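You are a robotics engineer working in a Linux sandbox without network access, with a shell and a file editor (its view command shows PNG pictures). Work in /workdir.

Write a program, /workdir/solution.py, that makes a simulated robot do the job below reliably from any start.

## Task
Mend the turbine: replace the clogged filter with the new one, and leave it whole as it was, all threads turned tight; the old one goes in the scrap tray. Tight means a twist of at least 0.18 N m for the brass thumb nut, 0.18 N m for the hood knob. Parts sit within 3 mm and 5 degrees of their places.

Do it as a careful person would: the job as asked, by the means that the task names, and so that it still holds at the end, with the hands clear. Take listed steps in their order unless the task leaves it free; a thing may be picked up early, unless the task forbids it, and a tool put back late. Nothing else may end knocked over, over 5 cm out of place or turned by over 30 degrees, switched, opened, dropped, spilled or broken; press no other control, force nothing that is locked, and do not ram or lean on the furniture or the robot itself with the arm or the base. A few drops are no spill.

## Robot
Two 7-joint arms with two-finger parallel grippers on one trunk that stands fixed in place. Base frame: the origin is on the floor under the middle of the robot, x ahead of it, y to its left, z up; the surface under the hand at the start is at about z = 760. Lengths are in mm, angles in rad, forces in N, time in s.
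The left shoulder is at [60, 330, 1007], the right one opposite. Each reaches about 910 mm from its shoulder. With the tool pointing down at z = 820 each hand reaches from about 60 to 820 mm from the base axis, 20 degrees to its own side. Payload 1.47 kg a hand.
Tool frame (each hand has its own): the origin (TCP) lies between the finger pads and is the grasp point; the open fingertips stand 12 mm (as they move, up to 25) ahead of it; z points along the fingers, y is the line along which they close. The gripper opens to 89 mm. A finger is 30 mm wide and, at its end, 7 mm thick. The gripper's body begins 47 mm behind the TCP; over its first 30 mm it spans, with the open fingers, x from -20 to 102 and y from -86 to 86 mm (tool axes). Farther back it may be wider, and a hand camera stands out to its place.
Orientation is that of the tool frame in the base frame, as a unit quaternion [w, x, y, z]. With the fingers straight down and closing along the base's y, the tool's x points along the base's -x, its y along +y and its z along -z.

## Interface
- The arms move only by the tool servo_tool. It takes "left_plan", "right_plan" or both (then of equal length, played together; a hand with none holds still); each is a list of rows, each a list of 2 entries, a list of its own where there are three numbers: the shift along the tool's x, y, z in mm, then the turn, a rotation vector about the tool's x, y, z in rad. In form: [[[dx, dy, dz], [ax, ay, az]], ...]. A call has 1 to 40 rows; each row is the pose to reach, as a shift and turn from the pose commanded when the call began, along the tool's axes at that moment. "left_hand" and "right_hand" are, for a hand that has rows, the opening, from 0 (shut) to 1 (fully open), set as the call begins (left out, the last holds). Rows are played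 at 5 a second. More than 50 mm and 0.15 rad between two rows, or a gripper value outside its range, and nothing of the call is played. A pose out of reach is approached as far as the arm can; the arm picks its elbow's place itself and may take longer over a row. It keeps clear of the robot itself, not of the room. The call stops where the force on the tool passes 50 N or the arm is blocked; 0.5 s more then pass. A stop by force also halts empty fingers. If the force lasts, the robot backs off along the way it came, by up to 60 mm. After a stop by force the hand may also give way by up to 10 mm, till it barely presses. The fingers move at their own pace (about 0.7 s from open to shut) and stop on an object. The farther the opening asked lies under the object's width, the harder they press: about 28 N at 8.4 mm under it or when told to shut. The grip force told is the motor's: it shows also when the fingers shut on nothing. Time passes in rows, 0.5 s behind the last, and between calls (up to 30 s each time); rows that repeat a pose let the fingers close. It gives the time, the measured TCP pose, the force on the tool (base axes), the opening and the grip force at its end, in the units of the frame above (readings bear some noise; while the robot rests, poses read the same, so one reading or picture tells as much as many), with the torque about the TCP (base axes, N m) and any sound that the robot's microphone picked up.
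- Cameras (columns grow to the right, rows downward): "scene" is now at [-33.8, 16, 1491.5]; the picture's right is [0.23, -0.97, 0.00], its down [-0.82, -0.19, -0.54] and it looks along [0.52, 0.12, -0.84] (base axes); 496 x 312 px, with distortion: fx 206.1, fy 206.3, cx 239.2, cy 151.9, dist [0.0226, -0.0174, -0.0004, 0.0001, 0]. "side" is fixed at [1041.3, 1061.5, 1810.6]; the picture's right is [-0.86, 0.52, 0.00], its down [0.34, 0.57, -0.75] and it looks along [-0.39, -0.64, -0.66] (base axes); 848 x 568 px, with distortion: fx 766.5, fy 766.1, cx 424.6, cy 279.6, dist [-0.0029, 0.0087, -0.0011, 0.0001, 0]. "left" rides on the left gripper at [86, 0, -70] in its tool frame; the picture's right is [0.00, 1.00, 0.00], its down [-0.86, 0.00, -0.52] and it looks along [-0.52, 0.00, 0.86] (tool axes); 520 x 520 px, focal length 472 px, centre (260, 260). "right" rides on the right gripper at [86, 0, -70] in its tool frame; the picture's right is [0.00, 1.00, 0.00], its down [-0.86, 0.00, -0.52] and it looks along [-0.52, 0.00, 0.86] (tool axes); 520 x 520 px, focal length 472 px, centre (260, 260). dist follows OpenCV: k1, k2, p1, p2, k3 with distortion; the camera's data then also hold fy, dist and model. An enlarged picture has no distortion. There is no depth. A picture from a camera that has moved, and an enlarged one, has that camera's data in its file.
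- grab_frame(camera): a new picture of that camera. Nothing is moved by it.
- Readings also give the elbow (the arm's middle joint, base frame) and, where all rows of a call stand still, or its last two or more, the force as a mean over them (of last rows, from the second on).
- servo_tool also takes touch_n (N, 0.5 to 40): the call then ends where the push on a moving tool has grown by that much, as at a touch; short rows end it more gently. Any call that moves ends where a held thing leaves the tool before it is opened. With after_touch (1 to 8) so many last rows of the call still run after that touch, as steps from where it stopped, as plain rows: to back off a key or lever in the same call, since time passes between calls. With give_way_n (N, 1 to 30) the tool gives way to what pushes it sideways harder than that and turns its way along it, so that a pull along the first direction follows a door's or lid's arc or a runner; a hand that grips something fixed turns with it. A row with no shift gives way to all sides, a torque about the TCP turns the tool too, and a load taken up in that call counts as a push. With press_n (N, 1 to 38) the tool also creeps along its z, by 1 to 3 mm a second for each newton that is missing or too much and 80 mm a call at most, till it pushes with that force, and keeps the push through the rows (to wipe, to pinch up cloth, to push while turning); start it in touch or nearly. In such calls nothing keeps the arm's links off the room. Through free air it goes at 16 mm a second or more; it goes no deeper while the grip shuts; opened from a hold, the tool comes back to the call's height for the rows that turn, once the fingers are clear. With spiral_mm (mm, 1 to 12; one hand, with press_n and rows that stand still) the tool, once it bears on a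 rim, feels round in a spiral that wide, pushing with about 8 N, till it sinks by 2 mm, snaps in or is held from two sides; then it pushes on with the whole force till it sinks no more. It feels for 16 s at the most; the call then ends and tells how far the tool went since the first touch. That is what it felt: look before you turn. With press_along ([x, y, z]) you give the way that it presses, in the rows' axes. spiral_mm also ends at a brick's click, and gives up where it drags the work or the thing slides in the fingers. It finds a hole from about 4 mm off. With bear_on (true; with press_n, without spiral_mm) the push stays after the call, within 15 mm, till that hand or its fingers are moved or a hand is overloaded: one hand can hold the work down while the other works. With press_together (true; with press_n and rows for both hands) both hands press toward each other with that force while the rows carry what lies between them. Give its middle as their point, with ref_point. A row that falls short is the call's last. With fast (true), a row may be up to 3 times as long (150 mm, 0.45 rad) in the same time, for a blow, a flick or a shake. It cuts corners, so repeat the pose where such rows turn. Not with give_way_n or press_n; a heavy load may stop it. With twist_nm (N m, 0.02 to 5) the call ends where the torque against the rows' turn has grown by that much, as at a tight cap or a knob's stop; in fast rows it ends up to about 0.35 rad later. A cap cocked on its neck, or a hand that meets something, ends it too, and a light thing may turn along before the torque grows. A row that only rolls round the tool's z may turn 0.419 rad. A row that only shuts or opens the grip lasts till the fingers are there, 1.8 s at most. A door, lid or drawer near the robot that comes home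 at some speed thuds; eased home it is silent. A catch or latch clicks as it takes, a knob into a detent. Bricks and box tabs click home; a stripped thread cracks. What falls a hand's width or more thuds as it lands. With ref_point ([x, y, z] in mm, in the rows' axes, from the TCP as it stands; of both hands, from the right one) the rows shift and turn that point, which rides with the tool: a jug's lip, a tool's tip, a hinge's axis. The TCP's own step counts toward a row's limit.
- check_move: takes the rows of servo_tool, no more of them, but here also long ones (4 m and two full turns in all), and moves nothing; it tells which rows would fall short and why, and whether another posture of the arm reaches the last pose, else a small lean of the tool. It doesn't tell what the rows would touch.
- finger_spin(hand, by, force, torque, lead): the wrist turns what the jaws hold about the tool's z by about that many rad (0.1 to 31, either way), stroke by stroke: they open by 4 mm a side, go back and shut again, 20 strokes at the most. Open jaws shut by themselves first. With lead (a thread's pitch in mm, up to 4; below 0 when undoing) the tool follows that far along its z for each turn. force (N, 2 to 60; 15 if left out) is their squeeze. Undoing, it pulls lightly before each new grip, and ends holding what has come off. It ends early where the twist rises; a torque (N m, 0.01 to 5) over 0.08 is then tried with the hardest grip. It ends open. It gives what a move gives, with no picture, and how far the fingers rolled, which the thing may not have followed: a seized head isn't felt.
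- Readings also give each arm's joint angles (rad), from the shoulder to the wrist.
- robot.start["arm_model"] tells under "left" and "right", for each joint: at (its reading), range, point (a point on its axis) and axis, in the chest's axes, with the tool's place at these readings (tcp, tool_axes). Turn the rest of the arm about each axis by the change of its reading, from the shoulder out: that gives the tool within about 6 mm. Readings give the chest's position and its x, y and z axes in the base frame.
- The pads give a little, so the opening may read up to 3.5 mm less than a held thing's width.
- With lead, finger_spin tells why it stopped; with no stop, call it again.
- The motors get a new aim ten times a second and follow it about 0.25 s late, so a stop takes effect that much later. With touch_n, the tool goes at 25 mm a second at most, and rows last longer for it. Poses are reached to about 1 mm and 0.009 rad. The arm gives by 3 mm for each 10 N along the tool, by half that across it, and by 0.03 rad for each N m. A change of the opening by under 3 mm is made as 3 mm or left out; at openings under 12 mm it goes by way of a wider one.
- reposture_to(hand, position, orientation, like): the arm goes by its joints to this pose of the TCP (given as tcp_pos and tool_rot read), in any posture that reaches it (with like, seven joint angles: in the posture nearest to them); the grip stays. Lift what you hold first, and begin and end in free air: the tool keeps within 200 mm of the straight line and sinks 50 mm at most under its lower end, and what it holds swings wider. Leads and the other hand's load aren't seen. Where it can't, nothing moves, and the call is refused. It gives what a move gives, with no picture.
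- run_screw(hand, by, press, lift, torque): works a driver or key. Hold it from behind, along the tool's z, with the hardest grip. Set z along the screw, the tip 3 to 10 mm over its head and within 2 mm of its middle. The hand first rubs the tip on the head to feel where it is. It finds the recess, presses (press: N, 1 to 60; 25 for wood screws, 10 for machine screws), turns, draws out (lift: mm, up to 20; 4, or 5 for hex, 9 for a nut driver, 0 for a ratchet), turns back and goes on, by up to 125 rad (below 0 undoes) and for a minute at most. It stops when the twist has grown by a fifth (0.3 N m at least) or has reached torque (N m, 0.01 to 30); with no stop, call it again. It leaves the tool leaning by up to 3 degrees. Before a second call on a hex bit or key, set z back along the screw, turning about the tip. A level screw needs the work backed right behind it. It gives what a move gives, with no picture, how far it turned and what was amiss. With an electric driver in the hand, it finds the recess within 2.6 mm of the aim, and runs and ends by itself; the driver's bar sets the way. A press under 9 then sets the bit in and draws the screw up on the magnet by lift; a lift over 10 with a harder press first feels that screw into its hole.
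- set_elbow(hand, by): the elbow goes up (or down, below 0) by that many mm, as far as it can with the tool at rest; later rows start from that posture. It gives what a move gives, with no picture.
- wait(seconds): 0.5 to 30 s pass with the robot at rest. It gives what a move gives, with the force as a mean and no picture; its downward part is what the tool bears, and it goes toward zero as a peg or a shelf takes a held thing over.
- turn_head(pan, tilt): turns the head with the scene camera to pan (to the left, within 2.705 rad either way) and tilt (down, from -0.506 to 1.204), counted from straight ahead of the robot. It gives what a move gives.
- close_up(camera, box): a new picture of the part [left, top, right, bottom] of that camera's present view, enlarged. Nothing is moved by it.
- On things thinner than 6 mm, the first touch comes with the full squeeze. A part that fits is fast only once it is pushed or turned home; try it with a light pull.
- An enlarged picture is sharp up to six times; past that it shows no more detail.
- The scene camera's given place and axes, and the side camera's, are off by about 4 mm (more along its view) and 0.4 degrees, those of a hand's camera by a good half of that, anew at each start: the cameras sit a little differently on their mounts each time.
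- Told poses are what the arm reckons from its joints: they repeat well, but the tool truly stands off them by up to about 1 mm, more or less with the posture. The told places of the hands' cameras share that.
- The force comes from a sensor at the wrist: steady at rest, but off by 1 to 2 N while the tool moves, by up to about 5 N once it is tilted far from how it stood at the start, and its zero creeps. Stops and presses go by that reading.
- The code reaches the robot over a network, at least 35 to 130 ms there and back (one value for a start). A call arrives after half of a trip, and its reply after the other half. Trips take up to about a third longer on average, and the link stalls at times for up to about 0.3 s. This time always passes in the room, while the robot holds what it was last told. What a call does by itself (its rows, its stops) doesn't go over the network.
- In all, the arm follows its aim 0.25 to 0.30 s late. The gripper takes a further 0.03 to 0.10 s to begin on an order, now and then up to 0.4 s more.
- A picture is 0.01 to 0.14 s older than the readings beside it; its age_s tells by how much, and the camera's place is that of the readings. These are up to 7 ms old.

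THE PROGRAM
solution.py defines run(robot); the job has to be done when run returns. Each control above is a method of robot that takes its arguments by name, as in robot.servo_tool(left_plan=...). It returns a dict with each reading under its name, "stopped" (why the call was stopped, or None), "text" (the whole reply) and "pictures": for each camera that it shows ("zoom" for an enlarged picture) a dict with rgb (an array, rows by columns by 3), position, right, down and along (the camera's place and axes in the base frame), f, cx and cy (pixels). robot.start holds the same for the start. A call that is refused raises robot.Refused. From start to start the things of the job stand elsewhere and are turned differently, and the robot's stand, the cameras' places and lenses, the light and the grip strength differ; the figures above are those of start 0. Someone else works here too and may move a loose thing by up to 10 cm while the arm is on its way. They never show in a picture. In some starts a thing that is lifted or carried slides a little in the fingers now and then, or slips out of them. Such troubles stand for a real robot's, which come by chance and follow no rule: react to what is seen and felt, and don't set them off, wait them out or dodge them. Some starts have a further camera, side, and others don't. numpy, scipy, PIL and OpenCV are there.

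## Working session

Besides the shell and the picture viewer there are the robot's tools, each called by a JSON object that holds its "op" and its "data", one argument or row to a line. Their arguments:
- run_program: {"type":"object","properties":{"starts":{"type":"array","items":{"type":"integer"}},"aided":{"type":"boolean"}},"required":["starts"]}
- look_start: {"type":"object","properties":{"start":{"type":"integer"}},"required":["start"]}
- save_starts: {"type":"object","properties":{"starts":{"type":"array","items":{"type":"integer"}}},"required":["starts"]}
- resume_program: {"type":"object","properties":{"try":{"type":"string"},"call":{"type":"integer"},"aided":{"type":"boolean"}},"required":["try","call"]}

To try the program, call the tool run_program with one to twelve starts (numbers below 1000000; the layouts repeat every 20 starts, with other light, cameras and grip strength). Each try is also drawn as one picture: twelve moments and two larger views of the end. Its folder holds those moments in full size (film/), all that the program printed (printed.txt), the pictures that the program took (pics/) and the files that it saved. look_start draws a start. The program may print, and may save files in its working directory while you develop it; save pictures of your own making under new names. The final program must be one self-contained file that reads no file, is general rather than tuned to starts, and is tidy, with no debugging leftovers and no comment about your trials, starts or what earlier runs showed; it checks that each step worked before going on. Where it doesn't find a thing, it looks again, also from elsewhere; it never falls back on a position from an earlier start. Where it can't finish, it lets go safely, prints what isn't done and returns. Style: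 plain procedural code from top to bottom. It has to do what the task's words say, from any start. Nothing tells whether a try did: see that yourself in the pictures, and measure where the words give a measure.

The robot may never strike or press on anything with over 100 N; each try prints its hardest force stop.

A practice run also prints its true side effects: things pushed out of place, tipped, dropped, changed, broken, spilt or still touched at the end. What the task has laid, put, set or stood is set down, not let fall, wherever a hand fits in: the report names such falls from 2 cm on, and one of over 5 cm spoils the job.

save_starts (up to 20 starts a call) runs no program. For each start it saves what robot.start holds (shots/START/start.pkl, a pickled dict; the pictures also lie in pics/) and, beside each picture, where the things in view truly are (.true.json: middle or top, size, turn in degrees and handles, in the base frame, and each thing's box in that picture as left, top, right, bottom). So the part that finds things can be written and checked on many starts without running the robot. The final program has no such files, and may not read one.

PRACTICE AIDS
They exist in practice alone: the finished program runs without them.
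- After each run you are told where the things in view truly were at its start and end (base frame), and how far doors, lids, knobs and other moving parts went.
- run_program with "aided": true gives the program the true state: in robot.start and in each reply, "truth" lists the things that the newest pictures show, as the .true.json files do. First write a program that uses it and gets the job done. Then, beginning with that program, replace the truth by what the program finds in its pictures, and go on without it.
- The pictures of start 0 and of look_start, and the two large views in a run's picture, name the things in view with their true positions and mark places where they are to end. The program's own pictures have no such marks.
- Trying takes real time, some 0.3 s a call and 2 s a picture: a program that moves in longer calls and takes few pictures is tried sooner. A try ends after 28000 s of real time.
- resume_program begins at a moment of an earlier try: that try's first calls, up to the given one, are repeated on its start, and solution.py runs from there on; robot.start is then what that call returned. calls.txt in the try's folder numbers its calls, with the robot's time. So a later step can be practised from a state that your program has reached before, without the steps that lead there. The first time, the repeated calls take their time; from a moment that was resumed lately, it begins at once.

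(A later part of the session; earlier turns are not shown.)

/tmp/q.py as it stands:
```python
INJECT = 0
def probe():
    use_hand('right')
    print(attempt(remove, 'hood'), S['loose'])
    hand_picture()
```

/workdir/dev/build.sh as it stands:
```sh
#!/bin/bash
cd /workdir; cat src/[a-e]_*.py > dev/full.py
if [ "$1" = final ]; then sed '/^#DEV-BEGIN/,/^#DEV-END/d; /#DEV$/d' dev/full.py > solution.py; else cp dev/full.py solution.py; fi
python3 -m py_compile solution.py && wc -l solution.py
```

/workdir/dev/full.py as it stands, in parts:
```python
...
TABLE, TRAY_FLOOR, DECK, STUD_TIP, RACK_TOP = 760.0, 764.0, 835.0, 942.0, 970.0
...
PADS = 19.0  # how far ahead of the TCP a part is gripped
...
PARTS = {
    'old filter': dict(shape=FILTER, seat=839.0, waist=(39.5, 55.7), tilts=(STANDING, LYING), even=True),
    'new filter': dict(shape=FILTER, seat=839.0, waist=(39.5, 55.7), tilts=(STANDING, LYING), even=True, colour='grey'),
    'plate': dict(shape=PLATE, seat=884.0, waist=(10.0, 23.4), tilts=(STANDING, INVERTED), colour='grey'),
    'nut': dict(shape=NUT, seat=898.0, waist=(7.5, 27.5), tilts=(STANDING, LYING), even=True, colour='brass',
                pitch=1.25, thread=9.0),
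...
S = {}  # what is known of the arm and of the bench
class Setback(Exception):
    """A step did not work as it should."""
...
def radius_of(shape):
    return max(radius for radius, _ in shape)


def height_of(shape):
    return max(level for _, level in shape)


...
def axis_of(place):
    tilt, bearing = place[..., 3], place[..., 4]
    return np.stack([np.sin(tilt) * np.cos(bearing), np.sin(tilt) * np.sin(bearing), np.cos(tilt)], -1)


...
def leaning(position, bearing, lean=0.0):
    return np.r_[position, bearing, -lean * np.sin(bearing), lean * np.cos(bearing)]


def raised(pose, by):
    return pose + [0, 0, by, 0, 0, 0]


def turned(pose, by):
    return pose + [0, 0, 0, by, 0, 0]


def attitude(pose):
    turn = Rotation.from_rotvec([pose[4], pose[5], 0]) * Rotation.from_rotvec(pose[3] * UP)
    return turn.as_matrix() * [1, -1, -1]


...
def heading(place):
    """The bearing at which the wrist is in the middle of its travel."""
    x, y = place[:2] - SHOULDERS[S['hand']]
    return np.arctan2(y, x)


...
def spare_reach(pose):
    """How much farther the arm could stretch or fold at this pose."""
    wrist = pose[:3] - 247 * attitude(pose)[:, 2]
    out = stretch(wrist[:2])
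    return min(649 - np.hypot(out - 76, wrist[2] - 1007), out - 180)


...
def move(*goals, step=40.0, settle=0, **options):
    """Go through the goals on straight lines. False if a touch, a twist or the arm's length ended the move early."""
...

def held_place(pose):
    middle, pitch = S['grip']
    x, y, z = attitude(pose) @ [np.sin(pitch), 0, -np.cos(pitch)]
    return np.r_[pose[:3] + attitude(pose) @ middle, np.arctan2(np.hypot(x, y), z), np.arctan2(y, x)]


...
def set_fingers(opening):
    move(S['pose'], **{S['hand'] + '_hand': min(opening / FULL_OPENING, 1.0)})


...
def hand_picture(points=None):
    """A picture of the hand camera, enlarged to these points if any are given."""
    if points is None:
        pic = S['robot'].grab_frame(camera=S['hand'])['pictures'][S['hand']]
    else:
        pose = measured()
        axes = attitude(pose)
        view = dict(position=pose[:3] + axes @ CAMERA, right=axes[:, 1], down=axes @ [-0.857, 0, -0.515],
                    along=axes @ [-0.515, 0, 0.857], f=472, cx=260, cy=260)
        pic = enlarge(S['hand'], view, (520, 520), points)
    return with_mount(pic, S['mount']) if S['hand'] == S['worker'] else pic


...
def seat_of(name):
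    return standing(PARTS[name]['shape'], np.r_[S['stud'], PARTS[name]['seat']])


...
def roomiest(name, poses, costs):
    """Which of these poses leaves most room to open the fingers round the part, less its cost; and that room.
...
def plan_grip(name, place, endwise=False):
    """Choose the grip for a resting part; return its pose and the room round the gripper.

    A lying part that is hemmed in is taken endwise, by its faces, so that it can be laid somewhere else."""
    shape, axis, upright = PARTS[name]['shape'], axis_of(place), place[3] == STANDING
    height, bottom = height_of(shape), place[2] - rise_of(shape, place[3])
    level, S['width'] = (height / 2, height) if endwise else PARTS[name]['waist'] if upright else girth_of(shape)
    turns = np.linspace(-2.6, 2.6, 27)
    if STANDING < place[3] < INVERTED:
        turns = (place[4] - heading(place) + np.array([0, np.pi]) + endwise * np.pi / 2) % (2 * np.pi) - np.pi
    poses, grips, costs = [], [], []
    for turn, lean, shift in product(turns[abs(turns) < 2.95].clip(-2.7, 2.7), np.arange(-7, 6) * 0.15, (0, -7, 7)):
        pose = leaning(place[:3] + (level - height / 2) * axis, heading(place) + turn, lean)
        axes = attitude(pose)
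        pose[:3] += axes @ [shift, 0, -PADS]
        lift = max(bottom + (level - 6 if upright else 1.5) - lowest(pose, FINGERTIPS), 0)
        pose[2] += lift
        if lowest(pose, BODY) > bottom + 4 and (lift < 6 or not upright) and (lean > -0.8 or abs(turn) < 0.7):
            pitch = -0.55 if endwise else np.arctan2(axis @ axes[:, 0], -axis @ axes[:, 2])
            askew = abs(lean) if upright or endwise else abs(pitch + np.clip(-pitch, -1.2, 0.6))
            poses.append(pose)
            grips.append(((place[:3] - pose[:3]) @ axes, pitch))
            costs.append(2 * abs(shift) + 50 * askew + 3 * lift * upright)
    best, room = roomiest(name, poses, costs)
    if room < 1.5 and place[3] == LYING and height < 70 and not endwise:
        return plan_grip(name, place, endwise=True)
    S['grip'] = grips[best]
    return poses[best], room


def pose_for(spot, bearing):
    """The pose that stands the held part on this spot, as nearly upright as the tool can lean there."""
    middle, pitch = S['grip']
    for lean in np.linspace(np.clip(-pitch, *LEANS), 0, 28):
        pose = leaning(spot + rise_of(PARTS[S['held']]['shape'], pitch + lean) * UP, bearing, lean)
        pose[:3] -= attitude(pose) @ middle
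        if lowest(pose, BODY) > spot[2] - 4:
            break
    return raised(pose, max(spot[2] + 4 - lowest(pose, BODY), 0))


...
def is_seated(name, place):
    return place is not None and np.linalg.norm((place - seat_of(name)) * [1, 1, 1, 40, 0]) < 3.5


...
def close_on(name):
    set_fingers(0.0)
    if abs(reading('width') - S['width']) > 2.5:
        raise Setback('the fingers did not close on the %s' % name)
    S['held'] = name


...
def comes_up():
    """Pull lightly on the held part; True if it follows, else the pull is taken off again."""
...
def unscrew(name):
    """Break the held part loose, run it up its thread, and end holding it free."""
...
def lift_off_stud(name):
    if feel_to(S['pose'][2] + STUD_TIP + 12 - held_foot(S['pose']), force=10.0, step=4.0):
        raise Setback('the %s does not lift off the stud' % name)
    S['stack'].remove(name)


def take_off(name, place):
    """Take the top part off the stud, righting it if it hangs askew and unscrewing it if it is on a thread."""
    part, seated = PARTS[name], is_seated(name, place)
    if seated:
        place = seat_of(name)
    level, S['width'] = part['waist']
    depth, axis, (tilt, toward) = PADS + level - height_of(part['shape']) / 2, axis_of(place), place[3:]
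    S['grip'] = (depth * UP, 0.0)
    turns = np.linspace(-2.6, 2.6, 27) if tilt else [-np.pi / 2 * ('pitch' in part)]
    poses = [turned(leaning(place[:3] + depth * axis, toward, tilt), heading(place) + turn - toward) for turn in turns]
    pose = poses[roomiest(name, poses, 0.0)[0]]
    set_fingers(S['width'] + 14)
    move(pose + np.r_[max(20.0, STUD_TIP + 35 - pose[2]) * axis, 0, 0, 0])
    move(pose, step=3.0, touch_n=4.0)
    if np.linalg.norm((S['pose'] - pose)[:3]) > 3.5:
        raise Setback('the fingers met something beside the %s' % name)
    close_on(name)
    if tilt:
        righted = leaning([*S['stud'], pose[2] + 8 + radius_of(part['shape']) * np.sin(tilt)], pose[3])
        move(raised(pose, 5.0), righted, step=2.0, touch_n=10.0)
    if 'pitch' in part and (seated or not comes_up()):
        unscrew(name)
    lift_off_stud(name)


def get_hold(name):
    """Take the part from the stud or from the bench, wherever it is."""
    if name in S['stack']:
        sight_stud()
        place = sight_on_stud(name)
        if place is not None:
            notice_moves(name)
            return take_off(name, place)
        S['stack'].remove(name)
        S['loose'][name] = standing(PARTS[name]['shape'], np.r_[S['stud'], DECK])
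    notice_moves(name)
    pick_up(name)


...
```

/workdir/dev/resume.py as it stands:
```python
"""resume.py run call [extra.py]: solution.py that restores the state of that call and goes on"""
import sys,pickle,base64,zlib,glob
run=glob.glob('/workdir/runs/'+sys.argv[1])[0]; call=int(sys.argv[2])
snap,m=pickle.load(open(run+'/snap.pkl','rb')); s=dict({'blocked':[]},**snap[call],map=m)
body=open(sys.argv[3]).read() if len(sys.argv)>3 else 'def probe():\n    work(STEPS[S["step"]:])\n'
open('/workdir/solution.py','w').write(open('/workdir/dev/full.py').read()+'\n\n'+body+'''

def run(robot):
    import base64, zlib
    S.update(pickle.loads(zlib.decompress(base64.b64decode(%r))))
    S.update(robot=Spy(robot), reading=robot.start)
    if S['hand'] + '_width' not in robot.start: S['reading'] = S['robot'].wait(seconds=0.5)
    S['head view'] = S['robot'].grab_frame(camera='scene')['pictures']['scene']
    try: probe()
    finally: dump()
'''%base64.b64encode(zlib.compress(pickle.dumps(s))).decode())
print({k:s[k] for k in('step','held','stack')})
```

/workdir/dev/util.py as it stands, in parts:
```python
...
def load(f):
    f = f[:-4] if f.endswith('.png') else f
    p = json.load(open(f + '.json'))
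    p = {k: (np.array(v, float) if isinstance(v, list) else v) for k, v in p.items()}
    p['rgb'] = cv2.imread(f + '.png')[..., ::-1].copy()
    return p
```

View /workdir/runs/061_start210/film.png

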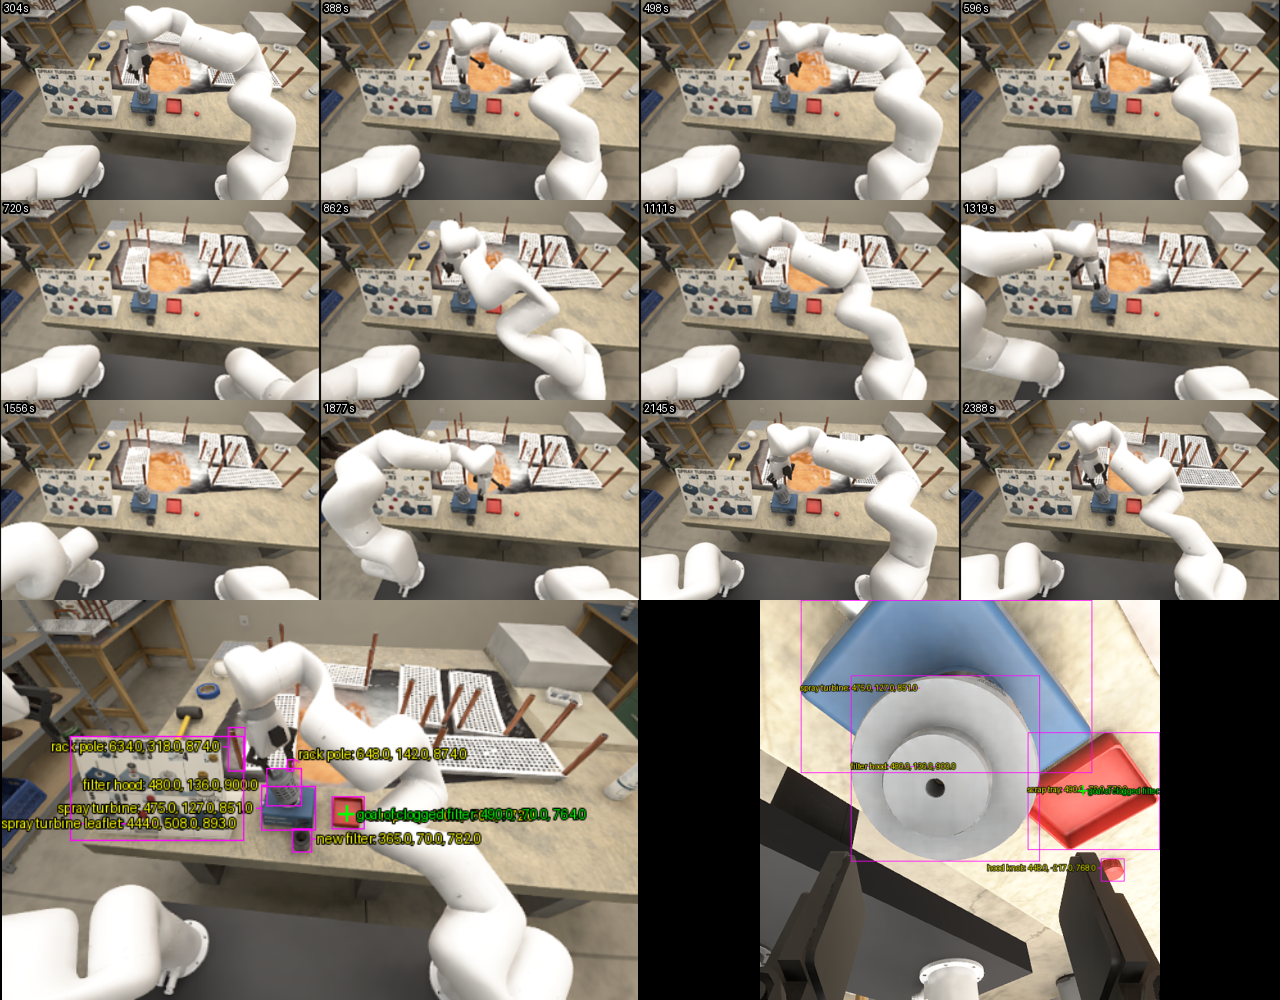

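```bash
cd /workdir; cat dev/ed.py; python3 - <<'EOF'
import re
p='/workdir/src/e_job.py'; s=open(p).read()
a=s.index('def take_off(name, place):'); b=s.index('def get_hold(name):')
s=s[:a]+'''def take_off(name, place):
    """Take the top part off the stud, righting it if it hangs askew and unscrewing it if it is on a thread."""
    shape, seated = PARTS[name]['shape'], is_seated(name, place)
    pose = plan_stud_grip(name, seat_of(name) if seated else place)
    set_fingers(S['width'] + 14)
    move(pose - np.r_[max(20.0, STUD_TIP + 35 - pose[2]) * attitude(pose)[:, 2], 0, 0, 0])
    move(pose, step=3.0, touch_n=4.0)
    if np.linalg.norm((S['pose'] - pose)[:3]) > 3.5:
        raise Setback('the fingers did not get round the %s' % name)
    close_on(name)
    if place[3] and not seated:
        foot = place[2] - height_of(shape) / 2 + 8 + radius_of(shape) * np.sin(place[3])
        move(raised(pose, 5.0), pose_for(np.r_[S['stud'], foot], pose[3]), step=2.0, touch_n=10.0)
    if 'pitch' in PARTS[name] and (seated or not comes_up()):
        unscrew(name)
    lift_off_stud(name)


'''+s[b:]
open(p,'w').write(s)
p='/workdir/src/c_arm.py'; s=open(p).read()
a=s.index('def pose_for(spot, bearing):')
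s=s[:a]+'''def plan_stud_grip(name, place):
    """Choose the grip for a part on the stud: across its tilt, and as nearly along its axis as the arm reaches."""
    part, axis, (tilt, toward) = PARTS[name], axis_of(place), place[3:]
    level, S['width'] = part['waist']
    across = (toward - heading(place) + np.array([0, np.pi])) % (2 * np.pi) - np.pi
    turns = across.clip(-2.7, 2.7) if tilt else [-np.pi / 2 * ('pitch' in part)]
    poses, costs = [], []
    for turn, askew in product(turns, np.linspace(0, tilt, 7)):
        waist = place[:3] + (level - height_of(part['shape']) / 2 + 15 * np.sin(askew)) * axis
        pose = turned(leaning(waist, toward, tilt - askew), heading(place) + turn - toward)
        pose[:3] -= PADS * attitude(pose)[:, 2]
        poses.append(pose)
        costs.append(50 * askew)
    pose = poses[roomiest(name, poses, costs)[0]]
    S['grip'] = grip_at(pose, place)
    return pose


'''+s[a:]
s=s.replace('''            pitch = -0.55 if endwise else np.arctan2(axis @ axes[:, 0], -axis @ axes[:, 2])
''','''            middle, pitch = grip_at(pose, place)
''').replace('''            grips.append(((place[:3] - pose[:3]) @ axes, pitch))
''','''            grips.append((middle, -0.55 if endwise else pitch))
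''').replace('''        axes = attitude(pose)
        pose[:3] += axes @ [shift, 0, -PADS]
''','''        pose[:3] += attitude(pose) @ [shift, 0, -PADS]
''')
s=s.replace('''def held_place(pose):''','''def grip_at(pose, place):
    """How a part at this place lies in the fingers: its middle in the tool's axes, and its pitch toward the camera."""
    axes, axis = attitude(pose), axis_of(place)
    return (place[:3] - pose[:3]) @ axes, np.arctan2(axis @ axes[:, 0], -axis @ axes[:, 2])


def held_place(pose):''')
open(p,'w').write(s)
EOF
sed -n '/^def plan_grip/,/^def pose_for/p' src/c_arm.py; dev/build.sh
cat > /tmp/t.py <<'EOF'
import sys,pickle,os,numpy as np
os.chdir('/tmp'); sys.path.insert(0,'/workdir/dev')
import full as F
snap,m=pickle.load(open('/workdir/runs/059_start210/snap.pkl','rb'))
F.S.update(snap[390],map=m,blocked=[])
for pl in ([480.73,135.12,899.66,.44,1.22],[480,125,899.66,.15,1.22],[470,110,899.66,.44,-2],list(F.seat_of('hood'))):
    p=F.plan_stud_grip('hood',np.array(pl)); print(p,F.S['grip'],F.spare_reach(p),F.spare_reach(F.raised(p,60)), F.heading(p))
    F.S['held']='hood'; print('   ',F.pose_for(np.r_[F.S['stud'],pl[2]-49.5+8+37.5*np.sin(pl[3])],p[3])); F.S['held']=None
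for n in ('knob','nut','plate','old filter'):
    print(n,F.plan_stud_grip(n,F.seat_of(n)),F.S['grip'])
EOF
python3 /tmp/t.py
```

```text
def sub(f,a,b):
    s=open(f).read(); assert s.count(a)==1,(f,a,s.count(a)); open(f,'w').write(s.replace(a,b))
def swap(f,name,new):
    s=open(f).read(); i=s.index('def '+name+'('); j=s.find('\n\n\n',i); j=len(s) if j<0 else j
    open(f,'w').write(s[:i]+new.strip('\n')+(s[j:] or '\n'))
A,B,C,D,E=('/workdir/src/'+n for n in('a_head.py','b_see.py','c_arm.py','d_find.py','e_job.py'))
def plan_grip(name, place, endwise=False):
    """Choose the grip for a resting part; return its pose and the room round the gripper.

    A lying part that is hemmed in is taken endwise, by its faces, so that it can be laid somewhere else."""
    shape, axis, upright = PARTS[name]['shape'], axis_of(place), place[3] == STANDING
    height, bottom = height_of(shape), place[2] - rise_of(shape, place[3])
    level, S['width'] = (height / 2, height) if endwise else PARTS[name]['waist'] if upright else girth_of(shape)
    turns = np.linspace(-2.6, 2.6, 27)
    if STANDING < place[3] < INVERTED:
        turns = (place[4] - heading(place) + np.array([0, np.pi]) + endwise * np.pi / 2) % (2 * np.pi) - np.pi
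    poses, grips, costs = [], [], []
    for turn, lean, shift in product(turns[abs(turns) < 2.95].clip(-2.7, 2.7), np.arange(-7, 6) * 0.15, (0, -7, 7)):
        pose = leaning(place[:3] + (level - height / 2) * axis, heading(place) + turn, lean)
        pose[:3] += attitude(pose) @ [shift, 0, -PADS]
        lift = max(bottom + (level - 6 if upright else 1.5) - lowest(pose, FINGERTIPS), 0)
        pose[2] += lift
        if lowest(pose, BODY) > bottom + 4 and (lift < 6 or not upright) and (lean > -0.8 or abs(turn) < 0.7):
            middle, pitch = grip_at(pose, place)
            askew = abs(lean) if upright or endwise else abs(pitch + np.clip(-pitch, -1.2, 0.6))
            poses.append(pose)
            grips.append((middle, -0.55 if endwise else pitch))
            costs.append(2 * abs(shift) + 50 * askew + 3 * lift * upright)
    best, room = roomiest(name, poses, costs)
    if room < 1.5 and place[3] == LYING and height < 70 and not endwise:
        return plan_grip(name, place, endwise=True)
    S['grip'] = grips[best]
    return poses[best], room


def plan_stud_grip(name, place):
    """Choose the grip for a part on the stud: across its tilt, and as nearly along its axis as the arm reaches."""
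    part, axis, (tilt, toward) = PARTS[name], axis_of(place), place[3:]
    level, S['width'] = part['waist']
    across = (toward - heading(place) + np.array([0, np.pi])) % (2 * np.pi) - np.pi
    turns = across.clip(-2.7, 2.7) if tilt else [-np.pi / 2 * ('pitch' in part)]
    poses, costs = [], []
    for turn, askew in product(turns, np.linspace(0, tilt, 7)):
        waist = place[:3] + (level - height_of(part['shape']) / 2 + 15 * np.sin(askew)) * axis
        pose = turned(leaning(waist, toward, tilt - askew), heading(place) + turn - toward)
        pose[:3] -= PADS * attitude(pose)[:, 2]
        poses.append(pose)
        costs.append(50 * askew)
    pose = poses[roomiest(name, poses, costs)[0]]
    S['grip'] = grip_at(pose, place)
    return pose


def pose_for(spot, bearing):
1469 solution.py
[487.74 154.28 961.99   1.22   0.     0.  ] (array([-20.4 ,  -0.  ,  62.33]), np.float64(0.44000000000000006)) 44.14684485723376 21.556084131813577 0.8473091063832168
    [473.12 111.89 988.71   1.22   0.41  -0.15]
[483.11 133.49 959.48   1.22  -0.14   0.05] (array([ 0. , -0. , 60.5]), np.float64(2.4420699469585225e-17)) 30.98973269951341 9.358269603476515 0.8309155665850267
    [475.9  119.49 973.76   1.22   0.    -0.  ]
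[459.28  86.57 954.4    1.14   0.4   -0.18] (array([ 0. ,  0. , 60.5]), np.float64(2.956778411391455e-17)) 211.35404191167942 184.63105077550597 0.8065900131886141
    [475.9  119.49 984.13   1.14   0.    -0.  ]
[475.9  119.49 945.     0.82   0.     0.  ] (array([ 0. ,  0. , 60.5]), np.float64(0.0)) 81.6098127104226 59.31226515001879 0.8241957074711579
    [475.9  119.49 953.     0.82   0.     0.  ]
knob [475.9  119.49 961.    -0.75   0.     0.  ] (array([ 0. ,  0. , 18.5]), np.float64(0.0))
nut [475.9  119.49 924.5   -0.75   0.     0.  ] (array([ 0. ,  0. , 20.1]), np.float64(0.0))
plate [475.9  119.49 913.     0.82   0.     0.  ] (array([ 0.,  0., 22.]), np.float64(0.0))
old filter [475.9  119.49 897.5    0.82   0.     0.  ] (array([ 0.,  0., 36.]), np.float64(0.0))
```

```bash
cd /workdir; python3 dev/resume.py 059_start210 390 /tmp/q.py
```

```text
{'step': 2, 'held': None, 'stack': ['old filter', 'plate', 'nut', 'hood']}
```

{"op": "resume_program", "data": {
  "try": "059_start210",
  "call": 390
}}

```text
start 210: the program ran to its end; ended at 2212 s after 36 calls; force stops 0; side effects: none; picture: runs/062_start210/film.png
truly, at the start (base frame, mm): new filter middle [365.0, 70.0, 782.0], turned -93.0 degrees; filter hood middle [475.0, 120.0, 884.0], turned -90.0 degrees; hood knob middle [475.0, 120.0, 942.0], turned -90.0 degrees; scrap tray top [490.0, -70.0, 764.0], turned -90.0 degrees; spray turbine middle [475.0, 127.0, 851.0], turned -90.0 degrees; rack pole middle [634.0, 318.0, 874.0], turned -152.0 degrees; rack pole middle [648.0, 142.0, 874.0], turned 161.0 degrees
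truly, at the end (base frame, mm): new filter middle [365.0, 70.0, 782.0], turned -93.0 degrees; filter plate middle [475.0, 120.0, 891.0], turned -100.0 degrees; filter hood middle [544.0, -291.0, 809.0], turned -119.0 degrees; brass thumb nut middle [475.0, 120.0, 906.0], turned -90.0 degrees; hood knob middle [448.0, -217.0, 768.0], turned 163.0 degrees; clogged filter middle [475.0, 120.0, 861.0], turned -100.0 degrees; scrap tray top [490.0, -70.0, 764.0], turned -90.0 degrees; rack pole middle [704.0, -349.0, 874.0], turned -27.0 degrees; scrap tray middle [490.0, -70.0, 772.0], turned -90.0 degrees; rack pole middle [880.0, -346.0, 874.0], turned 20.0 degrees; spray turbine leaflet middle [444.0, 508.0, 893.0], turned -88.0 degrees; front right rack shelf middle [798.0, -588.0, 778.0], turned -89.0 degrees; spray turbine middle [475.0, 127.0, 851.0], turned -90.0 degrees
True {'new filter': array([365.99,  68.76, 782.5 ,   0.  ,   0.  ]), 'knob': array([ 448. , -217. ,  768.5,    0. ,    0. ]), 'hood': array([ 542.54, -291.97,  809.95,    0.  ,   -0.98])}
```

```bash
cd /workdir; grep -v "   tilt " runs/062_start210/log.txt | cut -c1-260 | tail -22; sed -i 's/^INJECT = [0-9]*;/INJECT = 4;/' src/a_head.py; dev/build.sh
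```

```text
   #405 2167s servo  [475.3, 119.8, 1045.3] j 0.7 0.5 0.1 1.1 -0.1 1.5 0.0 F [1.7, -0.3, -0.8] Tz -0.02 w 88.8  
#406 2167s case case pic 406 [476.65 120.24   0.  ] support 0.65 
   #407 2169s servo  [476.8, 120.1, 995.2] j 0.7 0.5 0.1 1.3 -0.1 1.4 0.0 F [1.4, -0.6, -1.1] Tz -0.01 w 88.8  
#408 2169s tip tip pic 408 [472.42 115.9  942.  ] support 0.09 
   #409 2170s servo  [476.7, 120.2, 994.9] j 0.7 0.5 0.1 1.3 -0.1 1.4 0.0 F [1.3, -0.8, -1.2] Tz -0.01 w 88.8  
#410 2170s top hood pic 410 [476.84 121.37 833.69] support 0.06 
#411 2170s askew hood pic 411 [480.53 135.31 899.34   0.43   1.23] support 0.67 
#412 2170s watch new filter pic 412 [365.99  68.27 782.5    0.     0.  ] support 0.71 
#413 2170s watch knob pic 413 [ 449.56 -218.56  768.5     0.      0.  ] support 0.74 
   #414 2180s servo  [476.7, 120.2, 994.9] j 0.7 0.5 0.1 1.3 -0.1 1.4 0.0 F [1.3, -0.7, -1.0] Tz -0.01 w 54.1  
   #415 2181s servo  [487.1, 154.1, 981.2] j 0.8 0.7 0.2 1.1 -0.1 1.4 -0.3 F [1.5, -0.7, -1.0] Tz -0.01 w 54.1  
   #416 2184s servo {'touch_n': 4.0} [487.2, 154.7, 962.3] j 0.7 0.7 0.2 1.1 -0.1 1.4 -0.3 F [1.4, -0.4, -0.9] Tz -0.01 w 54.1  
   #417 2185s servo  [487.2, 154.7, 962.3] j 0.7 0.7 0.2 1.1 -0.1 1.4 -0.3 F [1.6, -0.1, -0.7] Tz -0.01 w 39.1  
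   #418 2191s servo {'touch_n': 10.0} [474.0, 113.0, 988.4] j 0.5 0.2 0.2 1.9 0.2 0.7 -0.6 F [1.6, -1.3, -2.2] Tz 0.11 w 38.9  
   #419 2196s servo {'touch_n': 10.0} [474.0, 113.0, 1069.0] j 0.5 0.1 0.2 1.7 0.2 0.9 -0.6 F [1.5, -0.7, -2.2] Tz 0.08 w 38.9  
   #420 2204s servo  [538.5, -297.9, 892.8] j 0.4 0.0 -0.5 2.3 0.6 0.7 -1.6 F [1.5, -0.9, -1.9] Tz 0.09 w 38.9  
#421 2204s held hood pic 421 [15.99  1.1   1.59  0.11] support 0.19 
   #422 2206s servo  [538.4, -299.1, 892.7] j 0.4 0.0 -0.5 2.3 0.6 0.7 -1.6 F [1.4, -0.9, -1.9] Tz 0.09 w 38.9  
   #423 2209s servo {'touch_n': 3.0} [539.0, -298.9, 875.0] j 0.4 0.1 -0.5 2.3 0.7 0.7 -1.7 F [1.6, -0.8, -1.5] Tz 0.09 w 38.4 stopped in row 12 (right hand): the force on the tool changed by as much as was asked; the commanded pose now lies on th 
#423 2209s set down hood [ 542.91 -291.91  760.  ] dz 0.45 tilt 0.0
   #424 2210s servo  [539.1, -298.8, 874.9] j 0.4 0.1 -0.5 2.3 0.7 0.7 -1.7 F [1.5, -0.8, -0.7] Tz 0.1 w 53.6  
   #425 2212s servo {'touch_n': 8.0} [538.8, -299.0, 900.1] j 0.4 0.0 -0.5 2.3 0.6 0.7 -1.6 F [1.8, -0.7, -1.3] Tz 0.1 w 53.6  
1469 solution.py
```

{"op": "run_program", "data": {
  "starts": [5080,5081,5082,5083,5084,5085,5086,5087,5088,5089,5090,5091]
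}}

```text
start 5080: the program ran to its end; ended at 1450 s after 504 calls; force stops 0; side effects: none; picture: runs/063_start5080/film.png
truly, at the start (base frame, mm): new filter middle [409.0, 217.0, 782.0], turned 162.0 degrees; filter hood middle [425.0, 70.0, 884.0], turned -90.0 degrees; hood knob middle [425.0, 70.0, 942.0], turned -90.0 degrees; scrap tray top [440.0, -120.0, 764.0], turned -90.0 degrees; rack pole middle [584.0, 268.0, 874.0], turned -152.0 degrees; spray turbine middle [425.0, 77.0, 851.0], turned -90.0 degrees; rack pole middle [598.0, 92.0, 874.0], turned 161.0 degrees; spray turbine leaflet middle [419.0, 480.0, 893.0], turned -90.0 degrees; scrap tray middle [440.0, -120.0, 772.0], turned -90.0 degrees
truly, at the end (base frame, mm): new filter middle [425.0, 70.0, 861.0], turned -70.0 degrees; filter hood middle [425.0, 70.0, 884.0], turned -47.0 degrees; hood knob middle [480.0, -270.0, 774.0], turned 76.0 degrees; clogged filter middle [443.0, -119.0, 786.0], turned -87.0 degrees; scrap tray top [440.0, -120.0, 764.0], turned -90.0 degrees; scrap tray middle [440.0, -120.0, 772.0], turned -90.0 degrees; rack pole middle [654.0, -399.0, 874.0], turned -27.0 degrees; spray turbine middle [425.0, 77.0, 851.0], turned -90.0 degrees; rack pole middle [598.0, 92.0, 874.0], turned 161.0 degrees; spray turbine leaflet middle [419.0, 480.0, 893.0], turned -90.0 degrees; rack pole middle [830.0, -396.0, 874.0], turned 20.0 degrees
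Setback: the hood slipped from the fingers
Setback: the nut slipped from the fingers
Setback: the plate slipped from the fingers
Setback: the knob slipped from the fingers
Setback: the fingers did not get round the knob
Setback: the fingers did not get round the knob
Setback: the fingers did not get round the knob
Setback: the fingers did not get round the knob
Setback: the fingers did not get round the knob
Not done: install the knob, check the old filter

start 5081: the program ran to its end; ended at 1507 s after 434 calls; force stops 0; side effects: none; picture: runs/063_start5081/film.png
truly, at the start (base frame, mm): new filter middle [409.0, 151.0, 782.0], turned -35.0 degrees; filter hood middle [525.0, 70.0, 884.0], turned -90.0 degrees; hood knob middle [525.0, 70.0, 942.0], turned -90.0 degrees; scrap tray top [540.0, -120.0, 764.0], turned -90.0 degrees; spray turbine leaflet middle [478.0, 423.0, 893.0], turned -93.0 degrees; spray turbine middle [525.0, 77.0, 851.0], turned -90.0 degrees; scrap tray middle [540.0, -120.0, 772.0], turned -90.0 degrees
truly, at the end (base frame, mm): new filter middle [525.0, 70.0, 861.0], turned -106.0 degrees; filter hood middle [526.0, 70.0, 884.0], turned -63.0 degrees; hood knob middle [525.0, 70.0, 942.0], turned -60.0 degrees; clogged filter middle [543.0, -120.0, 786.0], turned -73.0 degrees; scrap tray top [540.0, -120.0, 764.0], turned -90.0 degrees; spray turbine leaflet middle [478.0, 423.0, 893.0], turned -93.0 degrees
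Setback: the hood slipped from the fingers
Setback: the plate slipped from the fingers
Setback: the hood slipped from the fingers
Setback: the hood does not lift off the stud
Setback: the hood does not lift off the stud
Done.

start 5082: the program ran to its end; ended at 1225 s after 391 calls; force stops 0; side effects: none; picture: runs/063_start5082/film.png
truly, at the start (base frame, mm): new filter middle [412.0, 164.0, 782.0], turned 92.0 degrees; filter hood middle [525.0, 70.0, 884.0], turned -90.0 degrees; hood knob middle [525.0, 70.0, 942.0], turned -90.0 degrees; scrap tray top [540.0, -120.0, 764.0], turned -90.0 degrees; spray turbine middle [525.0, 77.0, 851.0], turned -90.0 degrees; spray turbine leaflet middle [485.0, 427.0, 893.0], turned -88.0 degrees
truly, at the end (base frame, mm): new filter middle [526.0, 70.0, 861.0], turned 21.0 degrees; filter hood middle [517.0, 56.0, 900.0], turned -90.0 degrees; hood knob middle [450.0, -255.0, 768.0], turned 154.0 degrees; clogged filter middle [538.0, -119.0, 786.0], turned -71.0 degrees; scrap tray top [540.0, -120.0, 764.0], turned -90.0 degrees; spray turbine leaflet middle [485.0, 427.0, 893.0], turned -88.0 degrees
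Setback: the hood slipped from the fingers
Setback: the hood slipped from the fingers
Setback: the tip of the stud was not seen
Setback: the tip of the stud was not seen
Setback: the tip of the stud was not seen
Setback: the tip of the stud was not seen
Setback: the tip of the stud was not seen
Not done: install the hood, install the knob, check the old filter

start 5083: the program ran to its end; ended at 1415 s after 431 calls; force stops 0; side effects: none; picture: runs/063_start5083/film.png
truly, at the start (base frame, mm): new filter middle [448.0, -63.0, 782.0], turned 114.0 degrees; filter hood middle [575.0, -80.0, 884.0], turned -90.0 degrees; hood knob middle [575.0, -80.0, 942.0], turned -90.0 degrees; scrap tray top [590.0, -270.0, 764.0], turned -90.0 degrees
truly, at the end (base frame, mm): new filter middle [575.0, -80.0, 861.0], turned 127.0 degrees; filter hood middle [575.0, -80.0, 884.0], turned 149.0 degrees; hood knob middle [575.0, -80.0, 942.0], turned -75.0 degrees; clogged filter middle [591.0, -269.0, 786.0], turned -66.0 degrees; scrap tray top [590.0, -270.0, 764.0], turned -90.0 degrees
Setback: the old filter slipped from the fingers
Setback: the new filter slipped from the fingers
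Setback: the nut slipped from the fingers
Setback: the hood slipped from the fingers
Done.

start 5084: the program ran to its end; ended at 900 s after 291 calls; force stops 0; side effects: none; picture: runs/063_start5084/film.png
truly, at the start (base frame, mm): new filter middle [452.0, 84.0, 782.0], turned -172.0 degrees; filter hood middle [575.0, 70.0, 884.0], turned -90.0 degrees; hood knob middle [575.0, 70.0, 942.0], turned -90.0 degrees; scrap tray top [590.0, -120.0, 764.0], turned -90.0 degrees; spray turbine middle [575.0, 77.0, 851.0], turned -90.0 degrees
truly, at the end (base frame, mm): 
Setback: the hood slipped from the fingers
Setback: the nut slipped from the fingers
Setback: the plate slipped from the fingers
Setback: there is no free place for the plate
Setback: there is no free place for the plate
Setback: there is no free place for the plate
Setback: there is no free place for the plate
Setback: there is no free place for the plate
Setback: there is no free place for the plate
Setback: there is no free place for the plate
Setback: there is no free place for the plate
Setback: there is no free place for the plate
Setback: there is no free place for the plate
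Setback: there is no free place for the plate
Setback: there is no free place for the plate
Setback: there is no free place for the plate
Setback: there is no free place for the plate
Setback: there is no free place for the plate
Not done: remove the plate, scrap the old filter, install the new filter, install the plate, install the nut, install the hood, install the knob, check the old filter

start 5085: the program ran to its end; ended at 1339 s after 398 calls; force stops 0; side effects: none; picture: runs/063_start5085/film.png
truly, at the start (base frame, mm): new filter middle [355.0, 54.0, 782.0], turned 122.0 degrees; filter hood middle [475.0, -30.0, 884.0], turned -90.0 degrees; hood knob middle [475.0, -30.0, 942.0], turned -90.0 degrees; scrap tray top [490.0, -220.0, 764.0], turned -90.0 degrees; rack pole middle [634.0, 168.0, 874.0], turned -152.0 degrees; spray turbine leaflet middle [463.0, 348.0, 893.0], turned -82.0 degrees; spray turbine middle [475.0, -23.0, 851.0], turned -90.0 degrees; scrap tray middle [490.0, -220.0, 772.0], turned -90.0 degrees; rack pole middle [648.0, -8.0, 874.0], turned 161.0 degrees
truly, at the end (base frame, mm): new filter middle [475.0, -30.0, 861.0], turned 151.0 degrees; filter hood middle [475.0, -31.0, 884.0], turned -131.0 degrees; hood knob middle [475.0, -30.0, 942.0], turned -69.0 degrees; clogged filter middle [490.0, -219.0, 786.0], turned -60.0 degrees; scrap tray top [490.0, -220.0, 764.0], turned -90.0 degrees; spray turbine leaflet middle [463.0, 348.0, 893.0], turned -82.0 degrees
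Setback: the hood slipped from the fingers
Setback: the old filter slipped from the fingers
Setback: the plate slipped from the fingers
Done.

start 5086: the program ran to its end; ended at 1389 s after 399 calls; force stops 0; side effects: none; picture: runs/063_start5086/film.png
truly, at the start (base frame, mm): new filter middle [352.0, -114.0, 782.0], turned 174.0 degrees; filter hood middle [475.0, -30.0, 884.0], turned -90.0 degrees; hood knob middle [475.0, -30.0, 942.0], turned -90.0 degrees; scrap tray top [490.0, -220.0, 764.0], turned -90.0 degrees; spray turbine middle [475.0, -23.0, 851.0], turned -90.0 degrees; rack pole middle [634.0, 168.0, 874.0], turned -152.0 degrees; rack pole middle [648.0, -8.0, 874.0], turned 161.0 degrees; spray turbine leaflet middle [429.0, 367.0, 893.0], turned -85.0 degrees; scrap tray middle [490.0, -220.0, 772.0], turned -90.0 degrees
truly, at the end (base frame, mm): new filter middle [475.0, -30.0, 861.0], turned 173.0 degrees; filter hood middle [476.0, -30.0, 884.0], turned -90.0 degrees; hood knob middle [476.0, -30.0, 942.0], turned -60.0 degrees; clogged filter middle [491.0, -221.0, 786.0], turned -60.0 degrees; scrap tray top [490.0, -220.0, 764.0], turned -90.0 degrees; spray turbine leaflet middle [429.0, 367.0, 893.0], turned -85.0 degrees
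Setback: the old filter slipped from the fingers
Setback: the plate slipped from the fingers
Setback: the nut slipped from the fingers
Done.

start 5087: the program ran to its end; ended at 1682 s after 499 calls; force stops 0; side effects: none; picture: runs/063_start5087/film.png
truly, at the start (base frame, mm): new filter middle [371.0, -70.0, 782.0], turned 116.0 degrees; filter hood middle [525.0, -80.0, 884.0], turned -90.0 degrees; hood knob middle [525.0, -80.0, 942.0], turned -90.0 degrees; scrap tray top [540.0, -270.0, 764.0], turned -90.0 degrees; rack pole middle [684.0, 118.0, 874.0], turned -152.0 degrees; spray turbine middle [525.0, -73.0, 851.0], turned -90.0 degrees; rack pole middle [698.0, -58.0, 874.0], turned 161.0 degrees; scrap tray middle [540.0, -270.0, 772.0], turned -90.0 degrees
truly, at the end (base frame, mm): new filter middle [525.0, -80.0, 861.0], turned 105.0 degrees; filter hood middle [525.0, -80.0, 884.0], turned -62.0 degrees; hood knob middle [525.0, -80.0, 942.0], turned 112.0 degrees; clogged filter middle [539.0, -270.0, 786.0], turned -66.0 degrees; scrap tray top [540.0, -270.0, 764.0], turned -90.0 degrees
Setback: the knob slipped from the fingers
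Setback: the nut slipped from the fingers
Setback: the plate slipped from the fingers
Setback: the hood slipped from the fingers
Done.

start 5088: the program ran to its end; ended at 1610 s after 463 calls; force stops 0; side effects: none; picture: runs/063_start5088/film.png
truly, at the start (base frame, mm): new filter middle [399.0, 109.0, 782.0], turned -42.0 degrees; filter hood middle [525.0, 20.0, 884.0], turned -90.0 degrees; hood knob middle [525.0, 20.0, 942.0], turned -90.0 degrees; scrap tray top [540.0, -170.0, 764.0], turned -90.0 degrees; spray turbine middle [525.0, 27.0, 851.0], turned -90.0 degrees; rack pole middle [684.0, 218.0, 874.0], turned -152.0 degrees; rack pole middle [698.0, 42.0, 874.0], turned 161.0 degrees; spray turbine leaflet middle [547.0, 386.0, 893.0], turned -90.0 degrees
truly, at the end (base frame, mm): new filter middle [526.0, 19.0, 861.0], turned -15.0 degrees; filter hood middle [526.0, 19.0, 884.0], turned -90.0 degrees; hood knob middle [526.0, 19.0, 942.0], turned 171.0 degrees; clogged filter middle [539.0, -170.0, 786.0], turned -74.0 degrees; scrap tray top [540.0, -170.0, 764.0], turned -90.0 degrees
Setback: the plate slipped from the fingers
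Setback: the new filter slipped from the fingers
Setback: the nut slipped from the fingers
Setback: the nut slipped from the fingers
Setback: the knob slipped from the fingers
Done.

start 5089: the program ran to its end; ended at 2210 s after 600 calls; force stops 0; side effects: none; picture: runs/063_start5089/film.png
truly, at the start (base frame, mm): new filter middle [414.0, 117.0, 782.0], turned -166.0 degrees; filter hood middle [525.0, 20.0, 884.0], turned -90.0 degrees; hood knob middle [525.0, 20.0, 942.0], turned -90.0 degrees; scrap tray top [540.0, -170.0, 764.0], turned -90.0 degrees; spray turbine middle [525.0, 27.0, 851.0], turned -90.0 degrees; scrap tray middle [540.0, -170.0, 772.0], turned -90.0 degrees
truly, at the end (base frame, mm): new filter middle [527.0, 20.0, 861.0], turned -133.0 degrees; filter hood middle [527.0, 20.0, 884.0], turned -90.0 degrees; hood knob middle [662.0, 287.0, 769.0], turned 76.0 degrees; clogged filter middle [539.0, -169.0, 786.0], turned -73.0 degrees; scrap tray top [540.0, -170.0, 764.0], turned -90.0 degrees
Setback: the hood slipped from the fingers
Setback: the nut slipped from the fingers
Setback: the fingers did not close on the nut
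Setback: the new filter slipped from the fingers
Setback: the knob slipped from the fingers
Setback: neither hand can find and reach the knob
Not done: install the knob, check the old filter

start 5090: the program ran to its end; ended at 1379 s after 416 calls; force stops 0; side effects: none; picture: runs/063_start5090/film.png
truly, at the start (base frame, mm): new filter middle [365.0, 70.0, 782.0], turned -93.0 degrees; filter hood middle [475.0, 120.0, 884.0], turned -90.0 degrees; hood knob middle [475.0, 120.0, 942.0], turned -90.0 degrees; scrap tray top [490.0, -70.0, 764.0], turned -90.0 degrees; spray turbine middle [475.0, 127.0, 851.0], turned -90.0 degrees; rack pole middle [648.0, 143.0, 874.0], turned 161.0 degrees; rack pole middle [634.0, 318.0, 874.0], turned -152.0 degrees
truly, at the end (base frame, mm): new filter middle [475.0, 120.0, 861.0], turned -41.0 degrees; filter hood middle [476.0, 120.0, 884.0], turned -92.0 degrees; hood knob middle [475.0, 120.0, 942.0], turned -51.0 degrees; clogged filter middle [491.0, -69.0, 786.0], turned -87.0 degrees; scrap tray top [490.0, -70.0, 764.0], turned -90.0 degrees; spray turbine leaflet middle [444.0, 508.0, 893.0], turned -88.0 degrees
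Setback: the plate slipped from the fingers
Setback: the old filter slipped from the fingers
Setback: the plate slipped from the fingers
Setback: the nut slipped from the fingers
Done.

start 5091: the program ran to its end; ended at 1427 s after 428 calls; force stops 0; side effects: none; picture: runs/063_start5091/film.png
truly, at the start (base frame, mm): new filter middle [462.0, -10.0, 782.0], turned 111.0 degrees; filter hood middle [575.0, -30.0, 884.0], turned -90.0 degrees; hood knob middle [575.0, -30.0, 942.0], turned -90.0 degrees; scrap tray top [590.0, -220.0, 764.0], turned -90.0 degrees
truly, at the end (base frame, mm): new filter middle [576.0, -30.0, 861.0], turned -33.0 degrees; filter hood middle [576.0, -31.0, 884.0], turned -87.0 degrees; hood knob middle [576.0, -30.0, 942.0], turned -67.0 degrees; clogged filter middle [589.0, -220.0, 786.0], turned -63.0 degrees; scrap tray top [590.0, -220.0, 764.0], turned -90.0 degrees
Setback: the hood slipped from the fingers
Setback: the plate slipped from the fingers
Setback: the new filter slipped from the fingers
Setback: the hood slipped from the fingers
Done.
```

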